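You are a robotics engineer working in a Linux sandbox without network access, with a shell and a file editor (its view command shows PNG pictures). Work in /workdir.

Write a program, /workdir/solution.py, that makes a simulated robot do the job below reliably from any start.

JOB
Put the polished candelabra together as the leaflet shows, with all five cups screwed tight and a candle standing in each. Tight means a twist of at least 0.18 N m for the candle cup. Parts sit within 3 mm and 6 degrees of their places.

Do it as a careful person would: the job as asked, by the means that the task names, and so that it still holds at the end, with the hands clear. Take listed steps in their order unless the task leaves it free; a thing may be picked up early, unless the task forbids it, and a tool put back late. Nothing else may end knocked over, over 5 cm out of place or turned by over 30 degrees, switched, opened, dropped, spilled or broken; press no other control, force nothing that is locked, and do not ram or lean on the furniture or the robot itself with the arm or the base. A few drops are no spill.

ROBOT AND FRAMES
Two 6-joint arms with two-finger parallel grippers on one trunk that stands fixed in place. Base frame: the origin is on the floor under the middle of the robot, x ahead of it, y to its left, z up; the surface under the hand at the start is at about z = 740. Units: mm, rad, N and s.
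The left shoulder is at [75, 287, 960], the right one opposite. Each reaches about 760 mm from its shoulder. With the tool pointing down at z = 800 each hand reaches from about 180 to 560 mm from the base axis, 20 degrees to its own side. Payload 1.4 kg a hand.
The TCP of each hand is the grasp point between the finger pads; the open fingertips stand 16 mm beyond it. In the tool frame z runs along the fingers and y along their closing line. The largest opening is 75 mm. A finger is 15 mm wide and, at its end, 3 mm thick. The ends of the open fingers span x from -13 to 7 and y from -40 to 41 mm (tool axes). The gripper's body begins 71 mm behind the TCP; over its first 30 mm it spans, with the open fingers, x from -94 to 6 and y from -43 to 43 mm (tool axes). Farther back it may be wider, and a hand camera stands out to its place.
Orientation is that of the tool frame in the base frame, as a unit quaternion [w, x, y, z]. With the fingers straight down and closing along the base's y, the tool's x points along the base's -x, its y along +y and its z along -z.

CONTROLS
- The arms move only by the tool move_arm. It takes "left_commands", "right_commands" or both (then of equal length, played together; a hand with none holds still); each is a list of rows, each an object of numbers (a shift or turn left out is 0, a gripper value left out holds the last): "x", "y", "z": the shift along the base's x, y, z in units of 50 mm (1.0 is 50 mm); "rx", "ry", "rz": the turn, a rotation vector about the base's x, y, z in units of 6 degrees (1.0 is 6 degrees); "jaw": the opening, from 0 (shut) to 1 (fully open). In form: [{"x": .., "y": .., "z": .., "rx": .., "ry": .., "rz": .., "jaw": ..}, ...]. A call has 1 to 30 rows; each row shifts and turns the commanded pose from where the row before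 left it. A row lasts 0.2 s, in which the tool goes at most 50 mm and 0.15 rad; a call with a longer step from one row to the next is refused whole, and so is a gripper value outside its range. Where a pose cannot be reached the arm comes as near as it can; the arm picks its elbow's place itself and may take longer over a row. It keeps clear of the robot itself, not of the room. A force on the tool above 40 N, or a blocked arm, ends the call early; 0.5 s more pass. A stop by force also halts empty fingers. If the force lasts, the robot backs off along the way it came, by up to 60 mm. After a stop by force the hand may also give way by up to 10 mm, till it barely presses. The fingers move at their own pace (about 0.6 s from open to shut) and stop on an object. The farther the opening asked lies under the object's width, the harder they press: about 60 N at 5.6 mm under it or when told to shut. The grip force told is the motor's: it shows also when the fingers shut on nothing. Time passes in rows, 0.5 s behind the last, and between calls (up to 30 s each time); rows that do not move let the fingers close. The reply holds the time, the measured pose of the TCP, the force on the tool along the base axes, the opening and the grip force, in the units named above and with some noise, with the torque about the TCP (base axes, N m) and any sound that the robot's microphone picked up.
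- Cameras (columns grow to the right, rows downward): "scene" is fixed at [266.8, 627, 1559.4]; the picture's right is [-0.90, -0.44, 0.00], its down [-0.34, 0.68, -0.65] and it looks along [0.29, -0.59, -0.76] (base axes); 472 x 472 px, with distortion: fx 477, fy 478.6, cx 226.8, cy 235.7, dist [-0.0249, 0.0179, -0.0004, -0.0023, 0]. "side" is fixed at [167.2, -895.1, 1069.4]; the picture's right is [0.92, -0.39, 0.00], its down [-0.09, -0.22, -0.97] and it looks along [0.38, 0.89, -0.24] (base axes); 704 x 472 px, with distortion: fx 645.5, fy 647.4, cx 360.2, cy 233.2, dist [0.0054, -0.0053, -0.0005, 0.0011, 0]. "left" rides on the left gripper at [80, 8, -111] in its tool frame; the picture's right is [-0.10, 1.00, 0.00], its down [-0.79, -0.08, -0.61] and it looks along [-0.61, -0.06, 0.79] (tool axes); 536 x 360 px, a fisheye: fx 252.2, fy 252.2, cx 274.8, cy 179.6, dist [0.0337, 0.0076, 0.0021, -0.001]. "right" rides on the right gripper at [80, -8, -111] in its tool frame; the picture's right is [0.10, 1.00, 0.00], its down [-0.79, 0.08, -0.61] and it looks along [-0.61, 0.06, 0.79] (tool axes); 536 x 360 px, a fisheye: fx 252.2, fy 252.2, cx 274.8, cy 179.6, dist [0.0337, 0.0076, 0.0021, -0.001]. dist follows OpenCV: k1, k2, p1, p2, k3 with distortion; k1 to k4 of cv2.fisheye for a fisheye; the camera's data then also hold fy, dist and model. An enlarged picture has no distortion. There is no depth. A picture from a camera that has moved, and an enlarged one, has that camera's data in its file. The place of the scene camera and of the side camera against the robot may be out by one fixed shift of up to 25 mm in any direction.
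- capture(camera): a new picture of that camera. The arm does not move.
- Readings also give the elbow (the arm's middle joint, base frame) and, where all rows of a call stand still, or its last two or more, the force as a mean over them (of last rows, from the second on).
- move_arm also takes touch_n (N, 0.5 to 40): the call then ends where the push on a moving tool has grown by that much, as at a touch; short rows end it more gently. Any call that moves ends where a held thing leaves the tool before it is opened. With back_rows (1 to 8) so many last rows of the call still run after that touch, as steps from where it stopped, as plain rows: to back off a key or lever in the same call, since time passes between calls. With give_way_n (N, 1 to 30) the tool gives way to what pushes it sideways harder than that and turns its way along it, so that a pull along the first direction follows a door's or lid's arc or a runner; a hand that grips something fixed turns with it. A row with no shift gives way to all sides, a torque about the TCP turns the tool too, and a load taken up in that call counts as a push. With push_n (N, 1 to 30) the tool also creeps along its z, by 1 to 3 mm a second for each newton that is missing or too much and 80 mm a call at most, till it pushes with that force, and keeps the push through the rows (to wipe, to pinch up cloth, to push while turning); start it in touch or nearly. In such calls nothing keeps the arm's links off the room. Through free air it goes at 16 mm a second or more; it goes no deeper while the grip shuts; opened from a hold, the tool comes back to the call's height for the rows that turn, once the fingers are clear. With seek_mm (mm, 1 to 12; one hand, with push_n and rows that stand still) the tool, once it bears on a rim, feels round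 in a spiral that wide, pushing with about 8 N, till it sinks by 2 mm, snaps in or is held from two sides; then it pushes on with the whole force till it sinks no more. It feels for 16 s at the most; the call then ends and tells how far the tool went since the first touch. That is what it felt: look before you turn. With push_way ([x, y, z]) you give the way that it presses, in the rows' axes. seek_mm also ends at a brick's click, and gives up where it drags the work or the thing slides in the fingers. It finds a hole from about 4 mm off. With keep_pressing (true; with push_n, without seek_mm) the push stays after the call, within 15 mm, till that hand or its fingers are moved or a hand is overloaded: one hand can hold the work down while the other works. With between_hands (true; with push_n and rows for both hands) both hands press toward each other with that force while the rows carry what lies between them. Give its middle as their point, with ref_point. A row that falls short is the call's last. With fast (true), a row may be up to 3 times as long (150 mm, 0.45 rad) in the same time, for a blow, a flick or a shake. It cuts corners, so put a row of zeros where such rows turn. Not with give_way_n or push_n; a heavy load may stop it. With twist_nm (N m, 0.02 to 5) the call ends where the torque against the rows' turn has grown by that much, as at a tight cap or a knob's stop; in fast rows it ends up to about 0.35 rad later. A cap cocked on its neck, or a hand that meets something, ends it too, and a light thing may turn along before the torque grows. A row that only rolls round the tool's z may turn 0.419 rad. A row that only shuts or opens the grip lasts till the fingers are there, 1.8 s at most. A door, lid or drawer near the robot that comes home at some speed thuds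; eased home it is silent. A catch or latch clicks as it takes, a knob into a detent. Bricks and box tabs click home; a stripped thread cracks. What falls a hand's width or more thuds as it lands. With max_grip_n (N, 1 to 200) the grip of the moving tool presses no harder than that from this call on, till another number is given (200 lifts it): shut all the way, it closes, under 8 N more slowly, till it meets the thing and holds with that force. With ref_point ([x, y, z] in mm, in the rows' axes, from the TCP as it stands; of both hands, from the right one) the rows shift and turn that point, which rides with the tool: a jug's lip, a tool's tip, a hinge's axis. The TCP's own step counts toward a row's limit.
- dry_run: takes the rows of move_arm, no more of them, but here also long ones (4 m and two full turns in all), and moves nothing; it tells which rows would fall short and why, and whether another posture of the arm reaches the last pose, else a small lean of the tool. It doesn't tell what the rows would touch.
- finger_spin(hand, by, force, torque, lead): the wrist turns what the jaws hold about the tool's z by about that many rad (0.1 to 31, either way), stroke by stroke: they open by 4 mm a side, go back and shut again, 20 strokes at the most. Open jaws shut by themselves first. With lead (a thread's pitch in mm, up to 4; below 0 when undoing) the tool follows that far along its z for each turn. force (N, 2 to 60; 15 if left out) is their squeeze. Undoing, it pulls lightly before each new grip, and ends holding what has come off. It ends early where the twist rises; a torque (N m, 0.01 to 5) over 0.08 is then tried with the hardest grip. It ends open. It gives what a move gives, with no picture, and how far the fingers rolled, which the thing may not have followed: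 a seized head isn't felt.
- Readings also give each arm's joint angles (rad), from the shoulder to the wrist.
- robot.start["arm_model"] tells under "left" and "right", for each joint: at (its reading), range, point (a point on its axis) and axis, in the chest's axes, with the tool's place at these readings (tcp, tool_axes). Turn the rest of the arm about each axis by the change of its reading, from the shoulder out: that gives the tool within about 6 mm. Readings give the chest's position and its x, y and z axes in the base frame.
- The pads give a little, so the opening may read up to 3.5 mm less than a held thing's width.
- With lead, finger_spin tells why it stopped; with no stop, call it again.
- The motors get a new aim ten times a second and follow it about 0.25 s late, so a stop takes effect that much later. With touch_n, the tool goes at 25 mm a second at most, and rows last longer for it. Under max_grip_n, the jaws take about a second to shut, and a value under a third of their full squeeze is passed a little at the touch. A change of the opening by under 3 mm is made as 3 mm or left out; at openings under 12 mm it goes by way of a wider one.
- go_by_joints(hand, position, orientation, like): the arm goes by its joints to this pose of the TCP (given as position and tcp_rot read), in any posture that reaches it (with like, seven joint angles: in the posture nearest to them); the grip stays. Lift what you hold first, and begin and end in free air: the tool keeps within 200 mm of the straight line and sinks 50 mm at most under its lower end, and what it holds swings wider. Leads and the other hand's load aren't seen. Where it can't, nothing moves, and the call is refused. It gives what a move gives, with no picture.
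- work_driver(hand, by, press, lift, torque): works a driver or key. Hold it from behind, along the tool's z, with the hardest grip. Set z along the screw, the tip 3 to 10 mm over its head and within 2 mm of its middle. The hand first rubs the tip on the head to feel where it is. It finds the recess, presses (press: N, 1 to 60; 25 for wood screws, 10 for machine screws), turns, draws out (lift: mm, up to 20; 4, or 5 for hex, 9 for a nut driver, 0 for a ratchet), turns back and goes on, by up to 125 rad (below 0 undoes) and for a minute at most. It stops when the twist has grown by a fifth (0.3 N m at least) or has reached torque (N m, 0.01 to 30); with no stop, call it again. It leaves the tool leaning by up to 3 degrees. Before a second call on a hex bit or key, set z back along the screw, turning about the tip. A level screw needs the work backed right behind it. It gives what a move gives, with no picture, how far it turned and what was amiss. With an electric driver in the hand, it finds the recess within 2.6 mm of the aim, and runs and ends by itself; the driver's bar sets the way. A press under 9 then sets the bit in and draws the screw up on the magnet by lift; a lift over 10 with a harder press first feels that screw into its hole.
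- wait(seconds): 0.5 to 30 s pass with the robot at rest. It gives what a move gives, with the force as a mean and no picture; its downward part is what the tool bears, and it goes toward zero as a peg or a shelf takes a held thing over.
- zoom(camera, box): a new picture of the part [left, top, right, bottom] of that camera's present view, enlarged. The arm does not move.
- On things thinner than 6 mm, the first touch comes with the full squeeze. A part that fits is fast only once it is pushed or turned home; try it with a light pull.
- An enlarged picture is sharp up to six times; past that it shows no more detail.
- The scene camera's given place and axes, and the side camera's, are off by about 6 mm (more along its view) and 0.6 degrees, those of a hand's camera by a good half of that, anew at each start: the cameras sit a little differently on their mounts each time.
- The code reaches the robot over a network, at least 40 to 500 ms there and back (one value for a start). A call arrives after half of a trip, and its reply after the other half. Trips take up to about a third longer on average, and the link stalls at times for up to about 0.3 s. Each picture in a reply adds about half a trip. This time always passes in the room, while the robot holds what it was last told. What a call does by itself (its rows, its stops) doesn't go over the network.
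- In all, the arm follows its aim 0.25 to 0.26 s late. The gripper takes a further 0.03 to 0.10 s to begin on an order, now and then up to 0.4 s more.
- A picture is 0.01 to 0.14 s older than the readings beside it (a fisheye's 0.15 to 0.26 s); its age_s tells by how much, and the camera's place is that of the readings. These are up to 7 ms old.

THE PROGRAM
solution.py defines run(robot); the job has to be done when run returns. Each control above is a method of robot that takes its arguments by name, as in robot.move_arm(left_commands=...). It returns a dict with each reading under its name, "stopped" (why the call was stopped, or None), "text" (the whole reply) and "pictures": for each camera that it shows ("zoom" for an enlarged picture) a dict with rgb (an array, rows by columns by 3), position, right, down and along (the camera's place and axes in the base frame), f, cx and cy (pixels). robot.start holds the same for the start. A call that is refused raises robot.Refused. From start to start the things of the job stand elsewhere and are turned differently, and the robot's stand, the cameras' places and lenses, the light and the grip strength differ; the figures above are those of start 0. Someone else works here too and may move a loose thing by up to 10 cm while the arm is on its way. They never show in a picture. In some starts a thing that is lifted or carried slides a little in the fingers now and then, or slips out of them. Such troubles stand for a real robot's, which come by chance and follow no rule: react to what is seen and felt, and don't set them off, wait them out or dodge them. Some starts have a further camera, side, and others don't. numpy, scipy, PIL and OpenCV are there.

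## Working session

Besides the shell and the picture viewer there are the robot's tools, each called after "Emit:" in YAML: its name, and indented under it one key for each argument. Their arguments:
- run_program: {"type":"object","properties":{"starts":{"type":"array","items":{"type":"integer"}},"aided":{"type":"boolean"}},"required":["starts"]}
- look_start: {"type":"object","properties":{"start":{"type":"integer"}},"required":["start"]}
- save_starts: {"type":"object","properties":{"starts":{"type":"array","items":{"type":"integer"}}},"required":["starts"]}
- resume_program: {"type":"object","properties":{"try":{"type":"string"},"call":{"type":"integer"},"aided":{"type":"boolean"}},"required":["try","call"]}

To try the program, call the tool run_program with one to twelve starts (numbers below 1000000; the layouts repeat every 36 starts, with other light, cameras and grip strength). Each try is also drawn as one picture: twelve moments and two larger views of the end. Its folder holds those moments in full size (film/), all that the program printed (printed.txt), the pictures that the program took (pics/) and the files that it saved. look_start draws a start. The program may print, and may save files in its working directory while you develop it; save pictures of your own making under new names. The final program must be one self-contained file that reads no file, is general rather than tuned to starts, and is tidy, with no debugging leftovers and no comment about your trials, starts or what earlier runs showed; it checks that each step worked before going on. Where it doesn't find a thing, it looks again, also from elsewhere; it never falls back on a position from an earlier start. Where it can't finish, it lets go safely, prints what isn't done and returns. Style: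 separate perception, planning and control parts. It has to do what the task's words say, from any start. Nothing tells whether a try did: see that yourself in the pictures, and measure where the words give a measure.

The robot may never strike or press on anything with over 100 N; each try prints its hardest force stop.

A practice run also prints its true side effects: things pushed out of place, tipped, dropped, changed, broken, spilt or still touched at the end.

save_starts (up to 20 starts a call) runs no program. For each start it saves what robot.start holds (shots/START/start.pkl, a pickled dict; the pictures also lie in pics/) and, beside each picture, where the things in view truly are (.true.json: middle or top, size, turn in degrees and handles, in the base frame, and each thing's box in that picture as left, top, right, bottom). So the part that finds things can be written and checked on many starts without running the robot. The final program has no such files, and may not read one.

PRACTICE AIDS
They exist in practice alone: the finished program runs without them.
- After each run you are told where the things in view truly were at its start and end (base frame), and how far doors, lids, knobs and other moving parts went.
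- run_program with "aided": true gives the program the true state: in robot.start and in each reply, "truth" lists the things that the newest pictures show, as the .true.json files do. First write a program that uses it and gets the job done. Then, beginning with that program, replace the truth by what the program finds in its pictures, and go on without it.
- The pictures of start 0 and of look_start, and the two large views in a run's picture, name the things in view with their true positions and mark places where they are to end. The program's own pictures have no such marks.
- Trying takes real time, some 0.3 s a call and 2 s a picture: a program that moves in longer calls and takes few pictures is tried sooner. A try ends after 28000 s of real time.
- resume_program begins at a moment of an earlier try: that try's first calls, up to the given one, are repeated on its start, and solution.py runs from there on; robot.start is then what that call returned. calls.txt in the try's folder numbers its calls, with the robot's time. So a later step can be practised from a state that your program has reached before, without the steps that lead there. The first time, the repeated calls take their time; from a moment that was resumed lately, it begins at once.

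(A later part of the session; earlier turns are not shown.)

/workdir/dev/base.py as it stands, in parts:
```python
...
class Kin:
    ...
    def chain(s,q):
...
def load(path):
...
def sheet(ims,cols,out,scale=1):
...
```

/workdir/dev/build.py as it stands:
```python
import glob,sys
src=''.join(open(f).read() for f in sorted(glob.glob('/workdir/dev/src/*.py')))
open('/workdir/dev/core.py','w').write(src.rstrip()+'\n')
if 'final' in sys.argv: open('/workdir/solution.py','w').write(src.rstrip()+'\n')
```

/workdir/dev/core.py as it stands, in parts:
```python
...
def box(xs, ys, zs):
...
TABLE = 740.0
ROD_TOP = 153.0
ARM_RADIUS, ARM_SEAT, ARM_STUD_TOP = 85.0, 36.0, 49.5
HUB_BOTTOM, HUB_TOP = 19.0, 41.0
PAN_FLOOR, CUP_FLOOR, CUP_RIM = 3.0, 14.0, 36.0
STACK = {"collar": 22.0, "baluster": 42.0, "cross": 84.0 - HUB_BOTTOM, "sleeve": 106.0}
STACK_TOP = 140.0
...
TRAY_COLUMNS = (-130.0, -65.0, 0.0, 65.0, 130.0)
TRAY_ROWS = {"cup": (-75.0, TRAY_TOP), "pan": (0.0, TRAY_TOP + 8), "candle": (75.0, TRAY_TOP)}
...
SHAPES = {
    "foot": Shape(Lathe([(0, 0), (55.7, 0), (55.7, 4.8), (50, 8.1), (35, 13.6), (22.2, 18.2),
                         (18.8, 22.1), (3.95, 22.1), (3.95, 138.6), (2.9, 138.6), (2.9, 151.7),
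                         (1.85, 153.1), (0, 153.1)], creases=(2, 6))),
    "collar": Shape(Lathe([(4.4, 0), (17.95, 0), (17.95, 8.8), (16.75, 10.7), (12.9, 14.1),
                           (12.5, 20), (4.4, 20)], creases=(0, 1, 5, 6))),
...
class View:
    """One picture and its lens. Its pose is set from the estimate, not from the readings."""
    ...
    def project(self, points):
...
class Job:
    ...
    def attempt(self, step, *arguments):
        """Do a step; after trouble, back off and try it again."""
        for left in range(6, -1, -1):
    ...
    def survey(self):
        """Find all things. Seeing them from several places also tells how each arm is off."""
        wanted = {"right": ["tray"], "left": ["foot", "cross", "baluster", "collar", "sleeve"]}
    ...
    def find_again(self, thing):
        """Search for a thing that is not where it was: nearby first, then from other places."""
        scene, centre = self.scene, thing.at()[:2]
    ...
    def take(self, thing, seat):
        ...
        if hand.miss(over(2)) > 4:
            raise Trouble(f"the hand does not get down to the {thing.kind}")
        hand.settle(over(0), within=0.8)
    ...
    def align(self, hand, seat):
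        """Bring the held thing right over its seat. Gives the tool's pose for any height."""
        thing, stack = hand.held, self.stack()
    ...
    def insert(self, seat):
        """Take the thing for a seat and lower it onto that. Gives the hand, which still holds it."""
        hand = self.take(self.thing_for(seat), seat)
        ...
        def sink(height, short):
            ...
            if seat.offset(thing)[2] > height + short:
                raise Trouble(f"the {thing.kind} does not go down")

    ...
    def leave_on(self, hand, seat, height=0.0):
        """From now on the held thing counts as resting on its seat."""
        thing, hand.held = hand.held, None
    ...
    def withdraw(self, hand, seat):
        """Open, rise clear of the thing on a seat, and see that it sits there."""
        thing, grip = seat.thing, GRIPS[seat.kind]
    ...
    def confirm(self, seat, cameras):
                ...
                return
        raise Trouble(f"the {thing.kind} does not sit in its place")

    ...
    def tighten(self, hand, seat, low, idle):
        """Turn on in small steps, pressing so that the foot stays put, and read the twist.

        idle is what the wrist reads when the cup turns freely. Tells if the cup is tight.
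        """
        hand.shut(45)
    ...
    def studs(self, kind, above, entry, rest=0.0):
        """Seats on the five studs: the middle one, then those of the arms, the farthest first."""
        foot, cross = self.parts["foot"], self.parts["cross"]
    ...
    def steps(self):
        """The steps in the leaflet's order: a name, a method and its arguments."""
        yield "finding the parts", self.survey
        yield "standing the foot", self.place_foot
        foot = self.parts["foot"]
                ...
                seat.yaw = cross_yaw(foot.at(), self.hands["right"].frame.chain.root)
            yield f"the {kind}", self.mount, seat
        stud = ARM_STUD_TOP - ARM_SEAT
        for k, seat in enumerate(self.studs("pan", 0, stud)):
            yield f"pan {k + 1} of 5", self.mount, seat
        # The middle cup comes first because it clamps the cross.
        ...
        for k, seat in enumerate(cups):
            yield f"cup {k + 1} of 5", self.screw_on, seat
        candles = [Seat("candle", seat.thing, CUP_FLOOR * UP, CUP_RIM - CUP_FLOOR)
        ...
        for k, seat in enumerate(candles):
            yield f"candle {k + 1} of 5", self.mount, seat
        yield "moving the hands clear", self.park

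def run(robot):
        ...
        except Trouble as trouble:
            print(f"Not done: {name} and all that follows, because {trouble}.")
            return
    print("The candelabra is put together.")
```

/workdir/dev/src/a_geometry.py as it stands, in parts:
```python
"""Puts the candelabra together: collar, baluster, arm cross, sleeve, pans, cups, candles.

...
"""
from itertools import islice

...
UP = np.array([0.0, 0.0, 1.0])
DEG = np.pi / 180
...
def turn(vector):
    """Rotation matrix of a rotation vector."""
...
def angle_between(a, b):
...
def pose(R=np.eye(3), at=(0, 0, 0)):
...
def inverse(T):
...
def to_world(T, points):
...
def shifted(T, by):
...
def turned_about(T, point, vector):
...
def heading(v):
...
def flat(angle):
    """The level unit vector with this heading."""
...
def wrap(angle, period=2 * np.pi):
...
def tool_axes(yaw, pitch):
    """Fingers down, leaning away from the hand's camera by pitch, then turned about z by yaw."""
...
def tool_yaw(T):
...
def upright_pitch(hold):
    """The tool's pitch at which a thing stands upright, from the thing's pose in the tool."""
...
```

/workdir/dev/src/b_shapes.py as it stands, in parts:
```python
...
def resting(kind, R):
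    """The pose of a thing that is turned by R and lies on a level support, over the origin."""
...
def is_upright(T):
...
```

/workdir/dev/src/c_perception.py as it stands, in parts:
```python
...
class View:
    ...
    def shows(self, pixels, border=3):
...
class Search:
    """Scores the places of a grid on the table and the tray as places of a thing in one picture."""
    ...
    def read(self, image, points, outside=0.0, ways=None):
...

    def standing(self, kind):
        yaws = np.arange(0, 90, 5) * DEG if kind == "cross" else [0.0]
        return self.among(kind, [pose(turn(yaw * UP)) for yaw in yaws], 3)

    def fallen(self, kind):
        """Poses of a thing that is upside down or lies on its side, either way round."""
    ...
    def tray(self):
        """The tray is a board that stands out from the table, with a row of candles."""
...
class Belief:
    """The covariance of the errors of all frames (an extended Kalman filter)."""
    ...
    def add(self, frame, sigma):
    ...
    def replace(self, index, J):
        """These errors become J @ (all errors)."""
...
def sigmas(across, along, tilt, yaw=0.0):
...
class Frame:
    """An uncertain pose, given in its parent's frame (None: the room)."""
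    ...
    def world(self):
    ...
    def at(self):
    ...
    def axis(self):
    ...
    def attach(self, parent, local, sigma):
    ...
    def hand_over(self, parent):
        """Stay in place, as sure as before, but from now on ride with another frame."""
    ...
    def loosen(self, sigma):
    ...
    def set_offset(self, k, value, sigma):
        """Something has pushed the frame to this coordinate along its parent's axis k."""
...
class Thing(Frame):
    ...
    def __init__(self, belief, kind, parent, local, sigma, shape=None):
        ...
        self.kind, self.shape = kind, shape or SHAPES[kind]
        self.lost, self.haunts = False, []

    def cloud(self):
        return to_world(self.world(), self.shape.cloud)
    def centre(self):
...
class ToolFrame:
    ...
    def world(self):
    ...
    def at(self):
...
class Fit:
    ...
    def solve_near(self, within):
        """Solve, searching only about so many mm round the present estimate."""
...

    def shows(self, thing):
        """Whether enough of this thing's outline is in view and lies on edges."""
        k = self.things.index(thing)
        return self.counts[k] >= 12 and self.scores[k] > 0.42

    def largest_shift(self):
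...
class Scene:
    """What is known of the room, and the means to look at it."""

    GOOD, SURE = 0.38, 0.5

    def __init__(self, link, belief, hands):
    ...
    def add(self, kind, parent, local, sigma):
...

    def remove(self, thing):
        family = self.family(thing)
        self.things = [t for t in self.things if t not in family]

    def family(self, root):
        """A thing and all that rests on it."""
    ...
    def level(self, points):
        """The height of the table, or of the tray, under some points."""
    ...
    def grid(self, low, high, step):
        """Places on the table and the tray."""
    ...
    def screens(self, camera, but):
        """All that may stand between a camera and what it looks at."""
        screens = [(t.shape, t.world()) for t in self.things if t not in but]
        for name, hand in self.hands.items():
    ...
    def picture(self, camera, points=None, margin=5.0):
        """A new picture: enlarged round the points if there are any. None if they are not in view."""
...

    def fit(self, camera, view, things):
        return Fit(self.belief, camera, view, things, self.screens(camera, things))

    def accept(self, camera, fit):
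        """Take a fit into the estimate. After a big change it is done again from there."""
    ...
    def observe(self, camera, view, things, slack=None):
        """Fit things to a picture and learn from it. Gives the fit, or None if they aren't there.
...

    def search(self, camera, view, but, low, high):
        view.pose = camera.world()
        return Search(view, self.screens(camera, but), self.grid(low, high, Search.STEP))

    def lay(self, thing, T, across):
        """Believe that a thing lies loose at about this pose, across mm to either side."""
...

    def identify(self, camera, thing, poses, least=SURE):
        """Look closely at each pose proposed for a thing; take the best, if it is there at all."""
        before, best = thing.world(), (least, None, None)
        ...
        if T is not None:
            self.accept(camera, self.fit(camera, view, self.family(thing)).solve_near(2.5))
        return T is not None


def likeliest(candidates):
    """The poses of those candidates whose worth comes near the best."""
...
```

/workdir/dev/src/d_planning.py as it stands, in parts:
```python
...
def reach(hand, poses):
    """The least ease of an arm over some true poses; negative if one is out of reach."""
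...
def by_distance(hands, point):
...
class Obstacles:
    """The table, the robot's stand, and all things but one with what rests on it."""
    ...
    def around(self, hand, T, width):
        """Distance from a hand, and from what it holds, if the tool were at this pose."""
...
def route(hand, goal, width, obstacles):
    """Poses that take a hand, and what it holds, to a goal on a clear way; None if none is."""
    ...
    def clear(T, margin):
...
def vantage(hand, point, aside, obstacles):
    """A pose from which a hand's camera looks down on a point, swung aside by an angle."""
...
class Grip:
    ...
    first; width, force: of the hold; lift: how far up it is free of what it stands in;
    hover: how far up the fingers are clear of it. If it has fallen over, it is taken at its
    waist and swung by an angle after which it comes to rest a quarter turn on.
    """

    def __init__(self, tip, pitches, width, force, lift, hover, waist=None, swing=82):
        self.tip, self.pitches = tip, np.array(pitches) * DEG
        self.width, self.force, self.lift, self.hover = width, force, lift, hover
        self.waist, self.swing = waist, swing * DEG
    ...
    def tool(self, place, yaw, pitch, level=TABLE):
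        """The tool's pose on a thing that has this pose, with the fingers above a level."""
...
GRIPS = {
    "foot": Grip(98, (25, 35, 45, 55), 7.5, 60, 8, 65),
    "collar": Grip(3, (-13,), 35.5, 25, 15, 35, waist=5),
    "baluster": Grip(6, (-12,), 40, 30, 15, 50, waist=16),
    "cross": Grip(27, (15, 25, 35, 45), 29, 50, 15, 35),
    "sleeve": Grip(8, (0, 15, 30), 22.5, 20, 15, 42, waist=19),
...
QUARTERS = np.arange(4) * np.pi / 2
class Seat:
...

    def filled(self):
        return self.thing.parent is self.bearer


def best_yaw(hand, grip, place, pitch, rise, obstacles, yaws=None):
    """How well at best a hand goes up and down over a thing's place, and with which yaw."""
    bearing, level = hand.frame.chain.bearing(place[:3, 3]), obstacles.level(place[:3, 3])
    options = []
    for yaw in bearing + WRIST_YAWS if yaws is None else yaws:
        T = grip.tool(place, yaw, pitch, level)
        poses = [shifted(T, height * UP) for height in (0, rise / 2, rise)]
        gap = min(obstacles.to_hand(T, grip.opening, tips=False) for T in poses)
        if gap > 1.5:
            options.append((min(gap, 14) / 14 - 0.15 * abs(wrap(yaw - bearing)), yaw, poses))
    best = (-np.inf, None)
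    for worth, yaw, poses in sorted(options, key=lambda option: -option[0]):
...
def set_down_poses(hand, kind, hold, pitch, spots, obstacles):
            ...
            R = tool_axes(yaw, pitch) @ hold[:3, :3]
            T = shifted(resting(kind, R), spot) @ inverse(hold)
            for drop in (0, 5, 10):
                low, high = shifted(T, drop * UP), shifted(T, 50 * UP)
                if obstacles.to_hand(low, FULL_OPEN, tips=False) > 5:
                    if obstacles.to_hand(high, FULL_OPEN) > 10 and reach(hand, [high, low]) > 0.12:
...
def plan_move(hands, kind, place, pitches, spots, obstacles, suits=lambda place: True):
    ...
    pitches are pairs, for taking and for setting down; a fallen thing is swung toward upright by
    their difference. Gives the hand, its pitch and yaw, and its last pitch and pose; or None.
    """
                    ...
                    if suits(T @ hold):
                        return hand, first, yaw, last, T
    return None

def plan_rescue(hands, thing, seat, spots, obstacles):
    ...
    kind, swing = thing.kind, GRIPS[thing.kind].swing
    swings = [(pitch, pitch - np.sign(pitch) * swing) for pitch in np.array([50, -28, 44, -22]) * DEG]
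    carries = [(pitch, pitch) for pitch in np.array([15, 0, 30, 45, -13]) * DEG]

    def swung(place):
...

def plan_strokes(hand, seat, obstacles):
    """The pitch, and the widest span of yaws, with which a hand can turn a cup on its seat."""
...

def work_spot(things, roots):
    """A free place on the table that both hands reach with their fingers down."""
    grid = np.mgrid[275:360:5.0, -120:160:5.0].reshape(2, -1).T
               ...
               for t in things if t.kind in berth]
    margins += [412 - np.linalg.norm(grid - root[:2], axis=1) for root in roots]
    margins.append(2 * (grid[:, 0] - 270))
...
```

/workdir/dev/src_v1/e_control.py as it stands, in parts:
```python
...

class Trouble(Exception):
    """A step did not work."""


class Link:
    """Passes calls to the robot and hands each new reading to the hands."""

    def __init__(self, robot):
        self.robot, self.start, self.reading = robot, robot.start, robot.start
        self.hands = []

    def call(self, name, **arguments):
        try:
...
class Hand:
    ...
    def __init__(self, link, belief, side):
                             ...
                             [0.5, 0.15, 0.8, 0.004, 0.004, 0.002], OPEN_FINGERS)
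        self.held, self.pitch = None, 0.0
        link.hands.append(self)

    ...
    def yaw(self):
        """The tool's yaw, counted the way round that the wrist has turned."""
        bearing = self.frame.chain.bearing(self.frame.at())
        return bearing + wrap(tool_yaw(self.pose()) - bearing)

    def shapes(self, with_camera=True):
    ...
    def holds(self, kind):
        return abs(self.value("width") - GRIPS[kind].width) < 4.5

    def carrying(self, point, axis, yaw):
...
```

```bash
cd /workdir; python3 - <<'E'
import re
p='dev/src/c_perception.py'; s=open(p).read()
s=s.replace('''        self.lost, self.haunts = False, []

    def cloud(self):''','''        self.lost, self.haunts, self.seat = False, [], None

    def base(self):
        """The thing at the bottom of the pile that this one is in."""
        return self.parent.base() if isinstance(self.parent, Thing) else self

    def cloud(self):''')
s=s.replace('''    def shows(self, thing):
        """Whether enough of this thing's outline is in view and lies on edges."""
        k = self.things.index(thing)
        return self.counts[k] >= 12 and self.scores[k] > 0.42
''','''    def shows(self, *things):
        """Whether enough of these things' outlines is in view and lies on edges."""
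        k = [self.things.index(thing) for thing in things]
        return self.counts[k].sum() >= 12 and np.average(self.scores[k], 0, self.counts[k]) > 0.42
''')
s=s.replace('''    def remove(self, thing):
        family = self.family(thing)
        self.things = [t for t in self.things if t not in family]

''','''    def known(self):
        return [thing for thing in self.things if not thing.lost and not thing.base().lost]

''')
s=s.replace('''        screens = [(t.shape, t.world()) for t in self.things if t not in but]''','''        screens = [(t.shape, t.world()) for t in self.known() if t not in but]''')
s=s.replace('''    def search(self, camera, view, but, low, high):
        view.pose = camera.world()
        return Search(view, self.screens(camera, but), self.grid(low, high, Search.STEP))
''','''    def search(self, camera, view, area):
        view.pose = camera.world()
        return Search(view, self.screens(camera, []), self.grid(*area, Search.STEP))
''')
s=s.replace('''    def identify(self, camera, thing, poses, least=SURE):
        """Look closely at each pose proposed for a thing; take the best, if it is there at all."""''','''    def identify(self, camera, thing, poses, least=SURE):
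        """Look closely at each pose proposed for a lost thing; take the best, if it is there."""''')
s=s.replace('''            self.accept(camera, self.fit(camera, view, self.family(thing)).solve_near(2.5))
        return T is not None
''','''            self.accept(camera, self.fit(camera, view, self.family(thing)).solve_near(2.5))
        thing.lost = T is None
''')
open(p,'w').write(s)

p='dev/src/d_planning.py'; s=open(p).read()
s=s.replace('''    def filled(self):
        return self.thing.parent is self.bearer
''','''    def filled(self):
        return self.thing is not None and self.thing.parent is self.bearer

    def suits(self, thing):
        """Whether a thing, as it is now believed to lie, sits on this seat."""
        offset = self.offset(thing)
        return (np.linalg.norm(offset[:2]) < 2.5 and -2.5 < offset[2] < 2.5 + self.rest
                and angle_between(thing.axis(), UP) < 5 * DEG)

    def landings(self, thing):
        """The poses in which a thing may end if it falls from right above this seat."""
        R = turn(heading(thing.world()[:3, 0]) * UP)
        heights = {self.rest, self.entry, max(self.rest, self.entry - ROD_THREAD)}
        return [pose(R, self.point(height)) for height in sorted(heights)]
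''')
s=s.replace('''            T = shifted(resting(kind, R), spot) @ inverse(hold)
            for drop in (0, 5, 10):''','''            T = shifted(resting(kind, R), spot) @ inverse(hold)
            if obstacles.tree.query(to_world(T @ hold, SHAPES[kind].cloud[::5]))[0].min() < 20:
                continue
            for drop in (0, 5, 10):''')
s=s.replace('''    swings = [(pitch, pitch - np.sign(pitch) * swing) for pitch in np.array([50, -28, 44, -22]) * DEG]
''','''    swings = [(pitch, pitch - np.sign(pitch) * swing)
              for pitch in np.array([50, -28, 44, -22]) * DEG]
''')
s=s.replace('''def plan_strokes(hand, seat, obstacles):''','''def plan_aside(hand, spots, obstacles):
    """The pose of the tool at which a hand puts down what it holds, or None."""
    for pitch in (upright_pitch(hand.hold()), 0.0):
        for T in set_down_poses(hand, hand.held.kind, hand.hold(), pitch, spots, obstacles):
            return T
    return None


def plan_strokes(hand, seat, obstacles):''')
s=s.replace('''def work_spot(things, roots):
    """A free place on the table that both hands reach with their fingers down."""''','''def work_spot(things, hands):
    """A place on the table, clear of these things, that both hands reach with fingers down."""''')
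s=s.replace('''    margins += [412 - np.linalg.norm(grid - root[:2], axis=1) for root in roots]''','''    margins += [412 - np.linalg.norm(grid - hand.frame.chain.root[:2], axis=1) for hand in hands]''')
open(p,'w').write(s)

p='dev/src/e_control.py'; s=open(p).read()
s=s.replace('''class Trouble(Exception):
    """A step did not work."""
''','''class Trouble(Exception):
    """A step did not work."""


class Hopeless(Trouble):
    """A step did not work, and trying it again will not help."""


def lose(thing, why):
    thing.lost = True
    raise Trouble(f"the {thing.kind} {why}")
''')
s=s.replace('''        self.held, self.pitch = None, 0.0
''','''        self.held = None
''')
s=s.replace('''        """The tool's yaw, counted the way round that the wrist has turned."""
        bearing = self.frame.chain.bearing(self.frame.at())
        return bearing + wrap(tool_yaw(self.pose()) - bearing)
''','''        return self.frame.chain.yaw(self.pose())

    def hold(self):
        """The held thing's pose in the tool frame."""
        return inverse(self.pose()) @ self.held.world()
''')
s=s.replace('''        return abs(self.value("width") - GRIPS[kind].width) < 4.5
''','''        return abs(self.value("width") - GRIPS[kind].width) < 4.5
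''')
s=s.rstrip()+'''


class Mover:
    """Gets the hands about. One hand at a time is busy; the other is parked."""

    PARKING = (250, 420, 950, 0, 0)

    def __init__(self, scene):
        self.scene, self.busy = scene, None

    @staticmethod
    def station(hand, x, y, z, yaw, pitch):
        """A pose given for the left hand, with angles in degrees; mirrored for the right one."""
        side = 1 if hand.side == "left" else -1
        return pose(tool_axes(side * yaw * DEG, pitch * DEG), (x, side * y, z))

    def travel(self, hand, goal, jaw=None):
        """Take a hand to a pose on a clear way."""
        if self.busy is not hand:
            self.park()
        self.busy = hand
        way = route(hand, goal, max(hand.value("width"), jaw or 0), Obstacles(self.scene, hand.held))
        if way is None:
            raise Trouble("there is no clear way")
        stop = hand.move(*way, jaw=jaw)
        self.check_hold(hand)
        if stop:
            raise Trouble(f"a move was {stop}")

    def park(self):
        if self.busy:
            self.travel(self.busy, self.station(self.busy, *self.PARKING))
        self.busy = None

    def check_hold(self, hand):
        thing = hand.held
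        if thing and not hand.holds(thing.kind):
            hand.held = None
            below = np.r_[thing.at()[:2], self.scene.level(thing.at())]
            self.scene.lay(thing, pose(turn(heading(thing.world()[:3, 0]) * UP), below), 40)
            lose(thing, "has slipped out of the fingers")

    def back_off(self):
        """After trouble: let go of what is not carried, and rise till the hand is clear."""
        hand = self.busy
        if hand is None:
            return
        if not hand.held:
            hand.open(max(hand.value("width") + 10, 40))
        obstacles, top = Obstacles(self.scene, hand.held), hand.pose()
        for rise in range(0, 180, 10):
            higher = shifted(hand.pose(), rise * UP)
            if reach(hand, [higher]) < 0.02:
                break
            top = higher
            if obstacles.around(hand, top, hand.value("width")) > 14:
                break
        hand.move(top, step=8)


'''
open(p,'w').write(s)
E
cat > dev/src/f_job.py <<'E'
class Finder:
    """Finds the parts at first, and again if one has been moved or dropped."""

    # What each hand looks for first, and from where: x, y, z, yaw and pitch as for a station.
    SIDES = {"right": ["tray"], "left": ["foot", "cross", "baluster", "collar", "sleeve"]}
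    VIEWPOINTS = [(310, 250, 950, 0, 25), (320, 170, 950, -50, 15), (330, 330, 935, 25, 10)]
    AREA, TILE = np.array([(170, -650), (780, 520)]), 135

    def __init__(self, scene, mover):
        self.scene, self.mover = scene, mover
        self.parts = {kind: scene.add(kind, None, pose(), STILL)
                      for kinds in self.SIDES.values() for kind in kinds}
        for part in self.parts.values():
            part.lost = True
        for kind, (y, z) in TRAY_ROWS.items():
            for x in TRAY_COLUMNS:
                scene.add(kind, self.parts["tray"], pose(at=(x, y, z)), sigmas(0.4, 0.05, 0.004))

    def cameras(self):
        """The cameras that may show the work as the hands now stand."""
        busy = self.mover.busy
        return ([self.scene.cameras[busy.side]] if busy else []) + self.scene.fixed

    def survey(self):
        """Find all things. Seeing them from several places also tells how each arm is off."""
        for side, kinds in self.SIDES.items():
            hand, camera = self.scene.hands[side], self.scene.cameras[side]
            self.scene.look(camera, [hand.fingers])
            for viewpoint in self.VIEWPOINTS:
                self.mover.travel(hand, self.mover.station(hand, *viewpoint))
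                self.discover(camera, [self.parts[kind] for kind in kinds])
        self.mover.park()
        for camera in self.scene.fixed:
            self.discover(camera, self.parts.values())
        self.recover()

    def discover(self, camera, things):
        """Fit all that is known to a new picture; then look closely at, or for, some things."""
        scene, view = self.scene, self.scene.picture(camera)
        if scene.known():
            scene.observe(camera, view, scene.known())
        for thing in things:
            if thing.lost:
                search = scene.search(camera, view, self.AREA)
                scene.identify(camera, thing, likeliest(search.standing(thing.kind)))
            else:
                scene.look(camera, scene.family(thing))

    def recover(self):
        """Find all that is lost. If what a thing rested on has gone too, that is searched for."""
        for thing in self.scene.things:
            base = thing.base()
            if thing.lost and base is not thing:
                thing.lost = False
                if any(self.scene.see(camera, base, sigmas(4, 0, 0)) for camera in self.cameras()):
                    base = thing
                self.find(base)
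            elif thing.lost:
                self.find(thing)

    def find(self, thing):
        scene, last = self.scene, thing.world()
        scene.lay(thing, last, 40)
        thing.lost, haunts = True, [last] + thing.haunts
        for camera, middle in self.looks(last[:3, 3]):
            area = middle - self.TILE, middle + self.TILE
            scene.identify(camera, thing, [T for T in haunts if np.abs(T[:2, 3] - middle).max()
                                           < self.TILE], scene.CERTAIN)
            view = scene.overview(camera, area) if thing.lost else None
            if view is not None:
                search = scene.search(camera, view, area)
                found = search.standing(thing.kind, last) + search.fallen(thing.kind)
                scene.identify(camera, thing, likeliest(found), scene.CERTAIN)
            if not thing.lost:
                if thing.seat and thing.seat.suits(thing):
                    thing.seat.fill(np.clip(thing.seat.offset(thing)[2], 0, thing.seat.rest))
                return
        raise Hopeless(f"the {thing.kind} is nowhere to be seen")

    def looks(self, point):
        """One camera after another, and the middle of the tile that it is to search.

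        The tile round the point comes first, from several sides; then the whole table.
        """
        low, high = self.AREA[0] + self.TILE, self.AREA[1] - self.TILE
        near = np.clip(point[:2], low, high)
        tiles = sorted((np.array([x, y]) for x in (low[0], 540) for y in np.linspace(
            low[1], high[1], 5)), key=lambda tile: np.linalg.norm(tile - near))
        yield from ((camera, near) for camera in self.cameras())
        for aside in (0, 1, -1):
            yield from self.look_down(near, aside)
        self.mover.park()
        for tile in [near] + tiles:
            yield from ((camera, tile) for camera in self.scene.fixed)
        for tile in tiles:
            yield from self.look_down(tile, 0)

    def look_down(self, middle, aside):
        """Bring the camera of the nearest hand that can get there over a tile."""
        point = np.r_[middle, TABLE]
        for hand in by_distance(self.scene.hands.values(), point):
            goal = vantage(hand, point, aside, Obstacles(self.scene, hand.held))
            if goal is not None:
                try:
                    self.mover.travel(hand, goal)
                    return [(self.scene.cameras[hand.side], middle)]
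                except Trouble:
                    self.mover.back_off()
        return []


class Handler:
    """Takes things, puts them down, and lowers them onto their seats."""

    SLIDE = np.array([4, 0.2, 4, 0.02, 0.12, 0.03])
    TRIES_PER_HOLD = 4

    def __init__(self, scene, mover, finder):
        self.scene, self.mover, self.finder = scene, mover, finder
        self.hands = list(scene.hands.values())
        self.work_spot, self.tries = None, 0

    def look(self, hand, things, points=None, slack=None):
        return self.scene.look(self.scene.cameras[hand.side], things, points, slack)

    def see(self, hand, thing, slack):
        return self.scene.see(self.scene.cameras[hand.side], thing, slack)

    def stack(self):
        return self.scene.family(self.finder.parts["foot"])

    def stack_slack(self):
        """The foot may have been pushed along, and the cross turned on its rod."""
        return {thing: sigmas(3, 0, 0) if thing.kind == "foot" else sigmas(0, 0, 0.01, 0.12)
                for thing in self.stack() if thing.kind in ("foot", "cross")}

    def take(self, thing, seat):
        """Get a thing into a hand in a way that suits its seat. Gives that hand."""
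        for _ in range(6):
            self.finder.recover()
            obstacles = Obstacles(self.scene, thing)
            holder = next((hand for hand in self.hands if hand.held), None)
            if holder and holder.held is thing and self.tries < self.TRIES_PER_HOLD:
                if plan_put(holder, seat, upright_pitch(holder.hold()), obstacles)[1] is not None:
                    self.tries += 1
                    return holder
            plan = (not holder and is_upright(thing.world())
                    and plan_take(self.hands, thing.world(), seat, obstacles))
            if holder:
                self.put_aside(holder)
            elif plan:
                self.pick_up(thing, *plan)
            else:
                self.rescue(thing, seat, obstacles)
        raise Trouble(f"the {thing.kind} cannot be held as it has to be")

    def grasp(self, thing, hand, pitch, yaw):
        """Come down over a thing, looking at it on the way, and shut the fingers on it."""
        grip = GRIPS[thing.kind]
        spin = 0.1 * (thing.kind == "cross" or not is_upright(thing.world()))

        def over(height):
            T = grip.tool(thing.world(), yaw, pitch, self.scene.level(thing.at()))
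            return shifted(T, height * UP)

        self.mover.travel(hand, over(grip.hover), jaw=grip.opening)
        thing.loosen(sigmas(0.5, 0, 0))
        if not self.see(hand, thing, sigmas(5, 0, 0, spin)):
            lose(thing, "is not where it was")
        hand.settle(over(grip.hover), within=2.5)
        hand.lower(over(2), step=5, force=20)
        if not self.see(hand, thing, sigmas(3, 0, 0)):
            lose(thing, "is not where it was")
        if hand.miss(over(2)) > 4:
            raise Trouble(f"the hand does not get down to the {thing.kind}")
        hand.settle(over(0), within=0.8)
        thing.haunts = [thing.world()]
        self.close_on(hand, thing)

    def close_on(self, hand, thing):
        hand.shut(GRIPS[thing.kind].force)
        if not hand.holds(thing.kind):
            lose(thing, "is not between the fingers")
        thing.hand_over(hand.fingers)
        thing.set_offset(1, 0.0, 0.15)
        hand.held = thing

    def pick_up(self, thing, hand, pitch, yaw):
        self.grasp(thing, hand, pitch, yaw)
        self.tries = 0
        thing.loosen([0.4, 0.1, 0.3, 0.008, 0.015, 0.01])
        top = shifted(hand.pose(), GRIPS[thing.kind].lift * UP)
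        hand.move(top, step=10)
        self.mover.check_hold(hand)
        hand.settle(top, within=2.5, tries=2)
        self.look_at_held(hand)

    def look_at_held(self, hand):
        self.mover.check_hold(hand)
        hand.held.loosen(self.SLIDE / 20)
        if not self.see(hand, hand.held, self.SLIDE):
            self.see(hand, hand.held, 3 * self.SLIDE)

    def set_down(self, hand, place):
        """Put the held thing on the table in this pose, let go, and find how it has come to rest."""
        thing, grip = hand.held, GRIPS[hand.held.kind]

        def over(height):
            return shifted(place, height * UP) @ inverse(hand.hold())

        self.mover.travel(hand, over(15))
        self.look_at_held(hand)
        hand.settle(over(5), within=1.5)
        hand.move(shifted(hand.pose(), -(5 + grip.sag) * UP), step=2)
        hand.held, T = None, thing.world()
        standing = pose(turn(heading(T[:3, 0]) * UP), np.r_[T[:2, 3], TABLE])
        self.scene.lay(thing, standing if is_upright(T) else T, 3)
        hand.open()
        hand.move(shifted(hand.pose(), (grip.hover + grip.sag) * UP), step=20)
        if not is_upright(T) or not self.see(hand, thing, sigmas(8, 0, 0)):
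            thing.lost = True

    def free_spots(self, thing, obstacles):
        return free_spots(self.scene, thing.at(), self.work_spot, obstacles)

    def put_aside(self, hand):
        self.look_at_held(hand)
        obstacles = Obstacles(self.scene, hand.held)
        goal = plan_aside(hand, self.free_spots(hand.held, obstacles), obstacles)
        if goal is None:
            raise Trouble(f"there is no room to put the {hand.held.kind} down")
        self.set_down(hand, goal @ hand.hold())

    def rescue(self, thing, seat, obstacles):
        """Stand a fallen thing up, or bring one that is hard to get at into the open."""
        plan = plan_rescue(self.hands, thing, seat, self.free_spots(thing, obstacles), obstacles)
        if plan is None:
            lose(thing, "lies where no hand can get at it")
        hand, pitch, yaw, place = plan
        self.pick_up(thing, hand, pitch, yaw)
        self.tries = self.TRIES_PER_HOLD
        self.set_down(hand, place)

    def align(self, hand, seat):
        """Bring the held thing right over its seat. Gives the tool's pose for any height."""
        thing, stack = hand.held, self.stack()
        yaw = plan_put(hand, seat, upright_pitch(hand.hold()), Obstacles(self.scene, thing))[1]

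        def over(height):
            return hand.carrying(seat.point(height), seat.bearer.axis(), yaw)

        self.mover.travel(hand, over(seat.entry + 18))
        thing.haunts = thing.haunts[:1] + seat.landings(thing)
        self.look_at_held(hand)
        if not any(self.scene.look(camera, stack, slack=self.stack_slack())
                   for camera in self.finder.cameras()):
            lose(stack[0], "is not where it was")
        hand.move(over(seat.entry + 4), step=10)
        mouth = seat.point(seat.entry + HUB_BOTTOM * (thing.kind == "cross"))
        near = mouth + box((-25, 25), (-25, 25), (-25, 25))
        for camera in self.scene.fixed:
            self.scene.look(camera, [thing] + stack, near)
        for _ in range(5):
            self.mover.check_hold(hand)
            fit = self.look(hand, [thing] + stack, near, {thing: self.SLIDE})
            if fit is None or not fit.shows(*stack):
                raise Trouble(f"the place of the {thing.kind} does not show")
            if (np.linalg.norm(seat.offset(thing)[:2]) < 0.6
                    and hand.miss(over(seat.entry + 3)) < 1.2):
                break
            hand.settle(over(seat.entry + 3), within=0.4, tries=3)
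        return over

    def insert(self, seat):
        """Take the thing for a seat and lower it onto that. Gives the hand, which still holds it."""
        thing = seat.thing
        hand = self.take(thing, seat)
        over = self.align(hand, seat)

        def sink(height, short):
            here = seat.offset(thing)[2]
            hand.lower(shifted(hand.pose(), (height - here) * seat.bearer.axis()), 2.5, force=12)
            self.mover.check_hold(hand)
            if seat.offset(thing)[2] > height + short:
                raise Trouble(f"the {thing.kind} does not go down")

        if seat.entry > 30:
            sink(seat.entry - 25, short=7)
            hand.lower(over(5), step=5, force=15)
        sink(seat.rest - 2, short=5)
        return hand

    def leave_on(self, hand, seat, height=0.0):
        """From now on the held thing counts as resting on its seat."""
        hand.held = None
        seat.fill(height)
        for frame, sigma in self.stack_slack().items():
            frame.loosen(sigma / 10)

    def withdraw(self, hand, seat):
        """Open, rise clear of the thing on a seat, and see that it sits there."""
        grip = GRIPS[seat.kind]
        rise = seat.entry + 18 if seat.kind in STACK else grip.hover - 8
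        hand.move(shifted(hand.pose(), rise * UP), step=20, jaw=grip.opening)
        self.confirm(seat)

    def confirm(self, seat):
        thing = seat.thing
        points = thing.centre() + 1.6 * (thing.cloud() - thing.centre())
        slack = {**self.stack_slack(), thing: sigmas(1.5, 4, 0.06)}
        for camera in self.finder.cameras():
            fit = self.scene.look(camera, self.stack(), points, slack)
            if fit and fit.shows(thing) and seat.suits(thing):
                return
        lose(thing, "does not sit in its place")


# ======================================================================================
# The job
# ======================================================================================

class Job:
    """The leaflet's steps. Each can be begun anew from wherever trouble has left it."""

    TRIES = 10
    TIGHT_ENOUGH, TIGHT_AIM = 0.24, 0.30

    def __init__(self, robot):
        link, belief = Link(robot), Belief()
        self.scene = Scene(link, belief, {side: Hand(link, belief, side)
                                          for side in ("left", "right")})
        self.mover = Mover(self.scene)
        self.finder = Finder(self.scene, self.mover)
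        self.handler = Handler(self.scene, self.mover, self.finder)
        self.foot, self.cross = self.finder.parts["foot"], self.finder.parts["cross"]

    def attempt(self, step, *arguments):
        """Do a step; after trouble, back off and try it again."""
        for left in reversed(range(self.TRIES)):
            try:
                return step(*arguments)
            except Trouble as trouble:
                self.mover.back_off()
                if not left or isinstance(trouble, Hopeless):
                    raise

    def loose_things(self):
        stack = self.handler.stack()
        return [thing for thing in self.scene.things if thing not in stack]

    def stand_foot(self):
        """Stand the foot where both hands can work over it, unless it is still there."""
        handler, foot = self.handler, self.foot
        self.finder.recover()
        if (handler.work_spot is not None and foot.parent is None
                and np.linalg.norm(foot.at() - handler.work_spot) < 15):
            return
        handler.work_spot = spot = work_spot(self.loose_things(), handler.hands)
        table = Frame(self.scene.belief, None, pose(), STILL)
        seat = Seat("foot", table, spot, GRIPS["foot"].hover - 18)
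        hand = handler.take(foot, seat)
        yaw = plan_put(hand, seat, upright_pitch(hand.hold()), Obstacles(self.scene, foot))[1]
        handler.set_down(hand, hand.carrying(spot, UP, yaw) @ hand.hold())
        self.finder.recover()

    def prepare(self, seat):
        """Find what is lost, and choose the thing for a seat."""
        self.finder.recover()
        if seat.thing is None:
            seat.thing = min((thing for thing in self.loose_things() if thing.kind == seat.kind),
                             key=lambda thing: np.linalg.norm(thing.at() - self.foot.at()))
            seat.thing.seat = seat
        if self.cross.parent is not self.foot:
            self.stand_foot()

    def mount(self, seat):
        self.prepare(seat)
        if not seat.filled():
            hand = self.handler.insert(seat)
            self.handler.leave_on(hand, seat)
            self.handler.withdraw(hand, seat)

    def check(self, seat):
        """See once more that a thing sits on its seat; if it does not, it is put there."""
        if seat.filled() and not seat.thing.lost and not self.foot.lost:
            self.handler.confirm(seat)
        self.mount(seat)

    def screw_on(self, seat):
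        """Set a cup on its stud and turn it tight. Once it is on, it is never lifted again."""
        self.prepare(seat)
        hand = self.grip_again(seat) if seat.filled() else self.handler.insert(seat)
        try:
            self.turn_home(hand, seat)
        finally:
            if hand.held:
                self.handler.leave_on(hand, seat)
        self.handler.withdraw(hand, seat)

    def grip_again(self, seat):
        for hand in by_distance(self.handler.hands, seat.point()):
            pitch, low, high = plan_strokes(hand, seat, Obstacles(self.scene, seat.thing))
            if high - low > 1:
                self.handler.grasp(seat.thing, hand, pitch, (low + high) / 2)
                return hand
        raise Hopeless("no hand can turn the cup")

    def turn_home(self, hand, seat):
        handler, cup, grip = self.handler, seat.thing, GRIPS["cup"]
        pitch, low, high = plan_strokes(hand, seat, Obstacles(self.scene, cup))
        if high - low < 0.5:
            raise Trouble("the hand has no room to turn the cup")
        idle = [0.07]
        for _ in range(int(45 / (high - low))):
            angle = min(0.0, low - hand.yaw())
            if not hand.move(*hand.arc(cup.at(), seat.bearer.axis(), angle), twist_nm=0.12):
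                idle.append(hand.value("torque")[2])
            elif self.tighten(hand, seat, low, np.median(idle)):
                return
            handler.leave_on(hand, seat, np.clip(seat.offset(cup)[2], 0, seat.rest + 1))
            hand.move(*hand.arc(cup.at(), seat.bearer.axis(), high - hand.yaw()), jaw=grip.opening)
            handler.look(hand, handler.stack(), cup.cloud(), handler.stack_slack())
            hand.settle(grip.tool(cup.world(), high, pitch), within=1.0)
            handler.close_on(hand, cup)
        raise Trouble("the cup does not get tight")

    def tighten(self, hand, seat, low, idle):
        """Turn on in small steps, pressing so that the foot stays put, and read the twist.

        idle is what the wrist reads when the cup turns freely. Tells if the cup is tight.
        """
        hand.shut(45)
        twists = [0.0]
        while hand.yaw() > low and len(twists) < 14:
            goal = turned_about(hand.pose(), hand.held.at(), -0.07 * seat.bearer.axis())
            hand.move(shifted(goal, -0.5 * UP))
            twists.append(hand.value("torque")[2] - idle)
            if min(twists[-2:]) > self.TIGHT_AIM:
                return True
            if len(twists) > 6 and max(twists[-3:]) < 0.08:
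                return False
        return len(twists) > 10 and np.median(twists[-4:]) > self.TIGHT_ENOUGH

    def studs(self, kind, above, rest=0.0):
        """Seats on the five studs: the middle one, then those of the arms, the farthest first."""
        entry = ARM_STUD_TOP - ARM_SEAT - above
        arms = [Seat(kind, self.cross, ARM_RADIUS * flat(quarter) + (ARM_SEAT + above) * UP,
                     entry, rest) for quarter in QUARTERS]
        root = self.scene.hands["right"].frame.chain.root
        arms.sort(key=lambda seat: -np.linalg.norm(seat.point() - root))
        return [Seat(kind, self.foot, (STACK_TOP + above) * UP, entry, rest)] + arms

    def steps(self):
        """The steps in the leaflet's order: a name, a method and its arguments."""
        yield "finding the parts", self.finder.survey
        yield "standing the foot", self.stand_foot
        for kind, height in STACK.items():
            entry = ROD_TOP - height - HUB_BOTTOM * (kind == "cross")
            yield f"the {kind}", self.mount, Seat(kind, self.foot, height * UP, entry)
        for k, seat in enumerate(self.studs("pan", 0)):
            yield f"pan {k + 1} of 5", self.mount, seat
        # The middle cup comes first because it clamps the cross.
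        cups = self.studs("cup", PAN_FLOOR, rest=3.5)
        for k, seat in enumerate(cups):
            yield f"cup {k + 1} of 5", self.screw_on, seat
        candles = [Seat("candle", seat.thing, CUP_FLOOR * UP, CUP_RIM - CUP_FLOOR)
                   for seat in cups[1:] + cups[:1]]
        for k, seat in enumerate(candles):
            yield f"candle {k + 1} of 5", self.mount, seat
        for k, seat in enumerate(candles):
            yield f"checking candle {k + 1} of 5", self.check, seat
        yield "moving the hands clear", self.mover.park

    def let_go(self):
        """Put down what is held and move the hands clear, as far as that can be done."""
        with suppress(Trouble):
            for hand in self.handler.hands:
                if hand.held:
                    self.handler.put_aside(hand)
            self.mover.park()


def run(robot):
    job = Job(robot)
    for name, *step in job.steps():
        try:
            job.attempt(*step)
        except Trouble as trouble:
            job.let_go()
            print(f"Not done: {name} and all that follows, because {trouble}.")
            return
    print("The candelabra is put together.")
E
python3 - <<'E'
p='/workdir/dev/src/a_geometry.py'; s=open(p).read()
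s=s.replace('from itertools import islice','from contextlib import suppress\nfrom itertools import islice'); open(p,'w').write(s)
p='/workdir/dev/src/c_perception.py'; s=open(p).read()
s=s.replace('''    def standing(self, kind):
        yaws = np.arange(0, 90, 5) * DEG if kind == "cross" else [0.0]
''','''    def standing(self, kind, last):
        """Poses of a thing that stands upright. If it is round, it keeps its last heading."""
        if kind == "tray":
            return self.tray()
        yaws = np.arange(0, 90, 5) * DEG if kind == "cross" else [heading(last[:3, 0])]
''')
s=s.replace('''    GOOD, SURE = 0.38, 0.5
''','''    GOOD, SURE, CERTAIN = 0.38, 0.5, 0.55
''')
s=s.replace('''    def fit(self, camera, view, things):
        return Fit''','''    def overview(self, camera, area):
        """A new picture of an area of the table, or None if the camera does not show it."""
        if camera in self.fixed:
            return self.picture(camera, self.grid(*area, 30).reshape(-1, 3), 30)
        return self.picture(camera)

    def fit(self, camera, view, things):
        return Fit''')
open(p,'w').write(s)
p='/workdir/dev/src/d_planning.py'; s=open(p).read()
s=s.replace('''    def suits(self, thing):''','''    def fill(self, height):
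        """From now on its thing counts as resting on this seat, so many mm short of home."""
        yaw = heading(self.thing.world()[:3, 0] @ self.bearer.world()[:3, :3])
        self.thing.attach(self.bearer, pose(turn(yaw * UP), self.place + height * UP),
                          sigmas(0.3, 0.4, 0.006, 0.03 * (self.kind == "cross")))

    def suits(self, thing):''')
s=s.replace('''    hover: how far up the fingers are clear of it. If it has fallen over, it is taken at its
    waist and swung by an angle after which it comes to rest a quarter turn on.
    """

    def __init__(self, tip, pitches, width, force, lift, hover, waist=None, swing=82):
        self.tip, self.pitches = tip, np.array(pitches) * DEG
''','''    hover: how far up the fingers are clear of it; sag: how far its weight bends the arm down.
    If it has fallen over, it is taken at its waist and swung by an angle after which it comes
    to rest a quarter turn on.
    """

    def __init__(self, tip, pitches, width, force, lift, hover, sag=1, waist=None, swing=82):
        self.tip, self.pitches, self.sag = tip, np.array(pitches) * DEG, sag
''')
s=s.replace('''7.5, 60, 8, 65),''','''7.5, 60, 8, 65, sag=7),''').replace('''29, 50, 15, 35),''','''29, 50, 15, 35, sag=3),''')
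s=s.replace('''    their difference. Gives the hand, its pitch and yaw, and its last pitch and pose; or None.''','''    their difference. Gives the hand, its pitch and yaw, and the thing's new pose; or None.''')
s=s.replace('''                        return hand, first, yaw, last, T
''','''                        return hand, first, yaw, T @ hold
''')
open(p,'w').write(s)
p='/workdir/dev/src/f_job.py'; s=open(p).read()
s=s.replace("likeliest(search.standing(thing.kind)))","likeliest(search.standing(thing.kind, pose())))")
open(p,'w').write(s)
E
python3 dev/build.py; python3 -c "
import sys; sys.path.insert(0,'dev'); import core"; python3 -m pyflakes dev/core.py 2>&1 | head; awk 'length>100{print FILENAME":"FNR": "length}' dev/src/*.py
```

```text
python3.13: No module named pyflakes
dev/src/c_perception.py:130: 102
dev/src/c_perception.py:184: 102
dev/src/c_perception.py:229: 101
dev/src/c_perception.py:235: 102
dev/src/c_perception.py:650: 102
dev/src/e_control.py:98: 101
dev/src/e_control.py:165: 101
dev/src/f_job.py:205: 101
dev/src/f_job.py:275: 101
```

```bash
cd /workdir; python3 - <<'E'
p='/workdir/dev/src/f_job.py'; s=open(p).read()
s=s.replace('''        """Find all that is lost. If what a thing rested on has gone too, that is searched for."""
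        for thing in self.scene.things:
            base = thing.base()
            if thing.lost and base is not thing:
                thing.lost = False
                if any(self.scene.see(camera, base, sigmas(4, 0, 0)) for camera in self.cameras()):
                    base = thing
                self.find(base)
            elif thing.lost:
                self.find(thing)
''','''        """Find all that is lost. If what a thing rested on has gone too, that comes first."""
        for thing in self.scene.things:
            if thing.lost:
                base = thing.base()
                if base is not thing and not any(self.scene.see(camera, base, sigmas(4, 0, 0))
                                                 for camera in self.cameras()):
                    self.find(base)
                self.find(thing)
''')
s=s.replace('''                if thing.seat and thing.seat.suits(thing):
                    thing.seat.fill(np.clip(thing.seat.offset(thing)[2], 0, thing.seat.rest))
''','''                if thing.seat and thing.seat.bears(thing.seat.rest):
                    thing.seat.fill(thing.seat.gap())
''')
s=s.replace('''        """Get a thing into a hand in a way that suits its seat. Gives that hand."""
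        for _ in range(6):''','''        """Get a thing into a hand, held to suit its seat. Gives the hand and its yaw there."""
        for _ in range(8):''')
s=s.replace('''                if plan_put(holder, seat, upright_pitch(holder.hold()), obstacles)[1] is not None:
                    self.tries += 1
                    return holder
''','''                yaw = plan_put(holder, seat, upright_pitch(holder.hold()), obstacles)[1]
                if yaw is not None:
                    self.tries += 1
                    return holder, yaw
''')
s=s.replace('''    def align(self, hand, seat):''','''    def align(self, hand, seat, yaw):''')
s=s.replace('''        yaw = plan_put(hand, seat, upright_pitch(hand.hold()), Obstacles(self.scene, thing))[1]

        def over''','''
        def over''')
s=s.replace('''        """Take the thing for a seat and lower it onto that. Gives the hand, which still holds it."""
        thing = seat.thing
        hand = self.take(thing, seat)
        over = self.align(hand, seat)
''','''        """Take a seat's thing and lower it onto that. Gives the hand, which still holds it."""
        thing = seat.thing
        hand, yaw = self.take(thing, seat)
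        over = self.align(hand, seat, yaw)
''')
s=s.replace('''        """Put the held thing on the table in this pose, let go, and find how it has come to rest."""''','''        """Put the held thing on the table in this pose, let go, and see how it comes to rest."""''')
s=s.replace('''fit.shows(thing) and seat.suits(thing):''','''fit.shows(thing) and seat.bears():''')
s=s.replace('''        hand = handler.take(foot, seat)
        yaw = plan_put(hand, seat, upright_pitch(hand.hold()), Obstacles(self.scene, foot))[1]
''','''        hand, yaw = handler.take(foot, seat)
''')
s=s.replace("handler.work_spot) < 15):","handler.work_spot) < 20):")
s=s.replace('''        if seat.filled() and not seat.thing.lost and not self.foot.lost:
            self.handler.confirm(seat)
''','''        if seat.filled() and seat.thing in self.scene.known():
            self.mover.park()
            self.handler.confirm(seat)
''')
s=s.replace('''            if hand.held:
                self.handler.leave_on(hand, seat)
        self.handler.withdraw''','''            if hand.held:
                self.handler.leave_on(hand, seat, seat.gap())
        self.handler.withdraw''')
s=s.replace('''            elif self.tighten(hand, seat, low, np.median(idle)):
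                return
            handler.leave_on(hand, seat, np.clip(seat.offset(cup)[2], 0, seat.rest + 1))
''','''            elif self.tighten(hand, seat, low, np.median(idle)):
                return handler.leave_on(hand, seat)
            handler.leave_on(hand, seat, seat.gap())
''')
open(p,'w').write(s)
p='/workdir/dev/src/d_planning.py'; s=open(p).read()
s=s.replace('''    def suits(self, thing):
        """Whether a thing, as it is now believed to lie, sits on this seat."""
        offset = self.offset(thing)
        return (np.linalg.norm(offset[:2]) < 2.5 and -2.5 < offset[2] < 2.5 + self.rest
                and angle_between(thing.axis(), UP) < 5 * DEG)
''','''    def bears(self, short=0.0):
        """Whether its thing is believed to sit on this seat, at most so many mm short of home."""
        offset = self.offset(self.thing)
        return (np.linalg.norm(offset[:2]) < 2.5 and -2.5 < offset[2] < 2.5 + short
                and angle_between(self.thing.axis(), UP) < 5 * DEG)

    def gap(self):
        """How far its thing has yet to be screwed down."""
        return np.clip(self.offset(self.thing)[2], 0, 1.3 * self.rest)
''')
open(p,'w').write(s)
E
python3 dev/build.py
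python3 - <<'E'
import json,glob
names={}
for s in range(18):
    for f in glob.glob(f'/workdir/shots/{s}/pics/*.true.json'):
        d=json.load(open(f))
        L=d if isinstance(d,list) else d.get('things',d)
        for t in L:
            names.setdefault(t['name'],{})[s]=(t.get('centre') or t.get('top'),t.get('size'),t.get('yaw'))
for k,v in names.items():
    print(k,len(v))
    if not any(x in k for x in('pan','candle','brass','foot')): 
        for s in sorted(v): print('    ',s,v[s])
E
```

```text
candelabra foot 18
brass collar 18
brass baluster 18
brass sleeve 18
brass arm cross 18
drip pan 18
red candle 18
candle cup 18
```

View /workdir/start0/pics/000_scene.png

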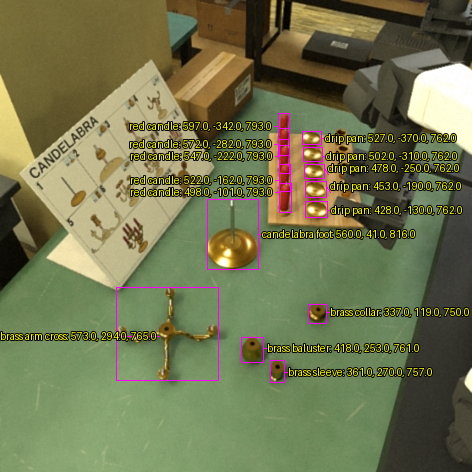

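```bash
cd /workdir; python3 - <<'E'
import sys; sys.path.insert(0,'dev')
from core import *
import pickle
from PIL import Image,ImageDraw
from base import sheet
ims=[]
for s in range(12):
    st=pickle.load(open(f'shots/{s}/start.pkl','rb')); v=View(st['pictures']['scene'])
    xs=np.arange(1000,100,-3.); ys=np.arange(560,-620,-3.)
    g=np.stack(np.meshgrid(xs,ys,[740.],indexing='ij'),-1)[:,:,0]
    p=v.project(g.reshape(-1,3)).reshape(*g.shape[:2],2).astype(np.float32)
    im=Image.fromarray(cv2.remap(v.rgb,p[...,0],p[...,1],cv2.INTER_LINEAR)); d=ImageDraw.Draw(im)
    for x in (740,570): d.line([(0,(1000-x)/3),(400,(1000-x)/3)],fill=(255,0,255))
    for y in (450,-450): d.line([((560-y)/3,0),((560-y)/3,400)],fill=(0,255,255))
    ims.append(im)
sheet(ims,4,'/tmp/ov.png')
E
```

```text
(no output)
```

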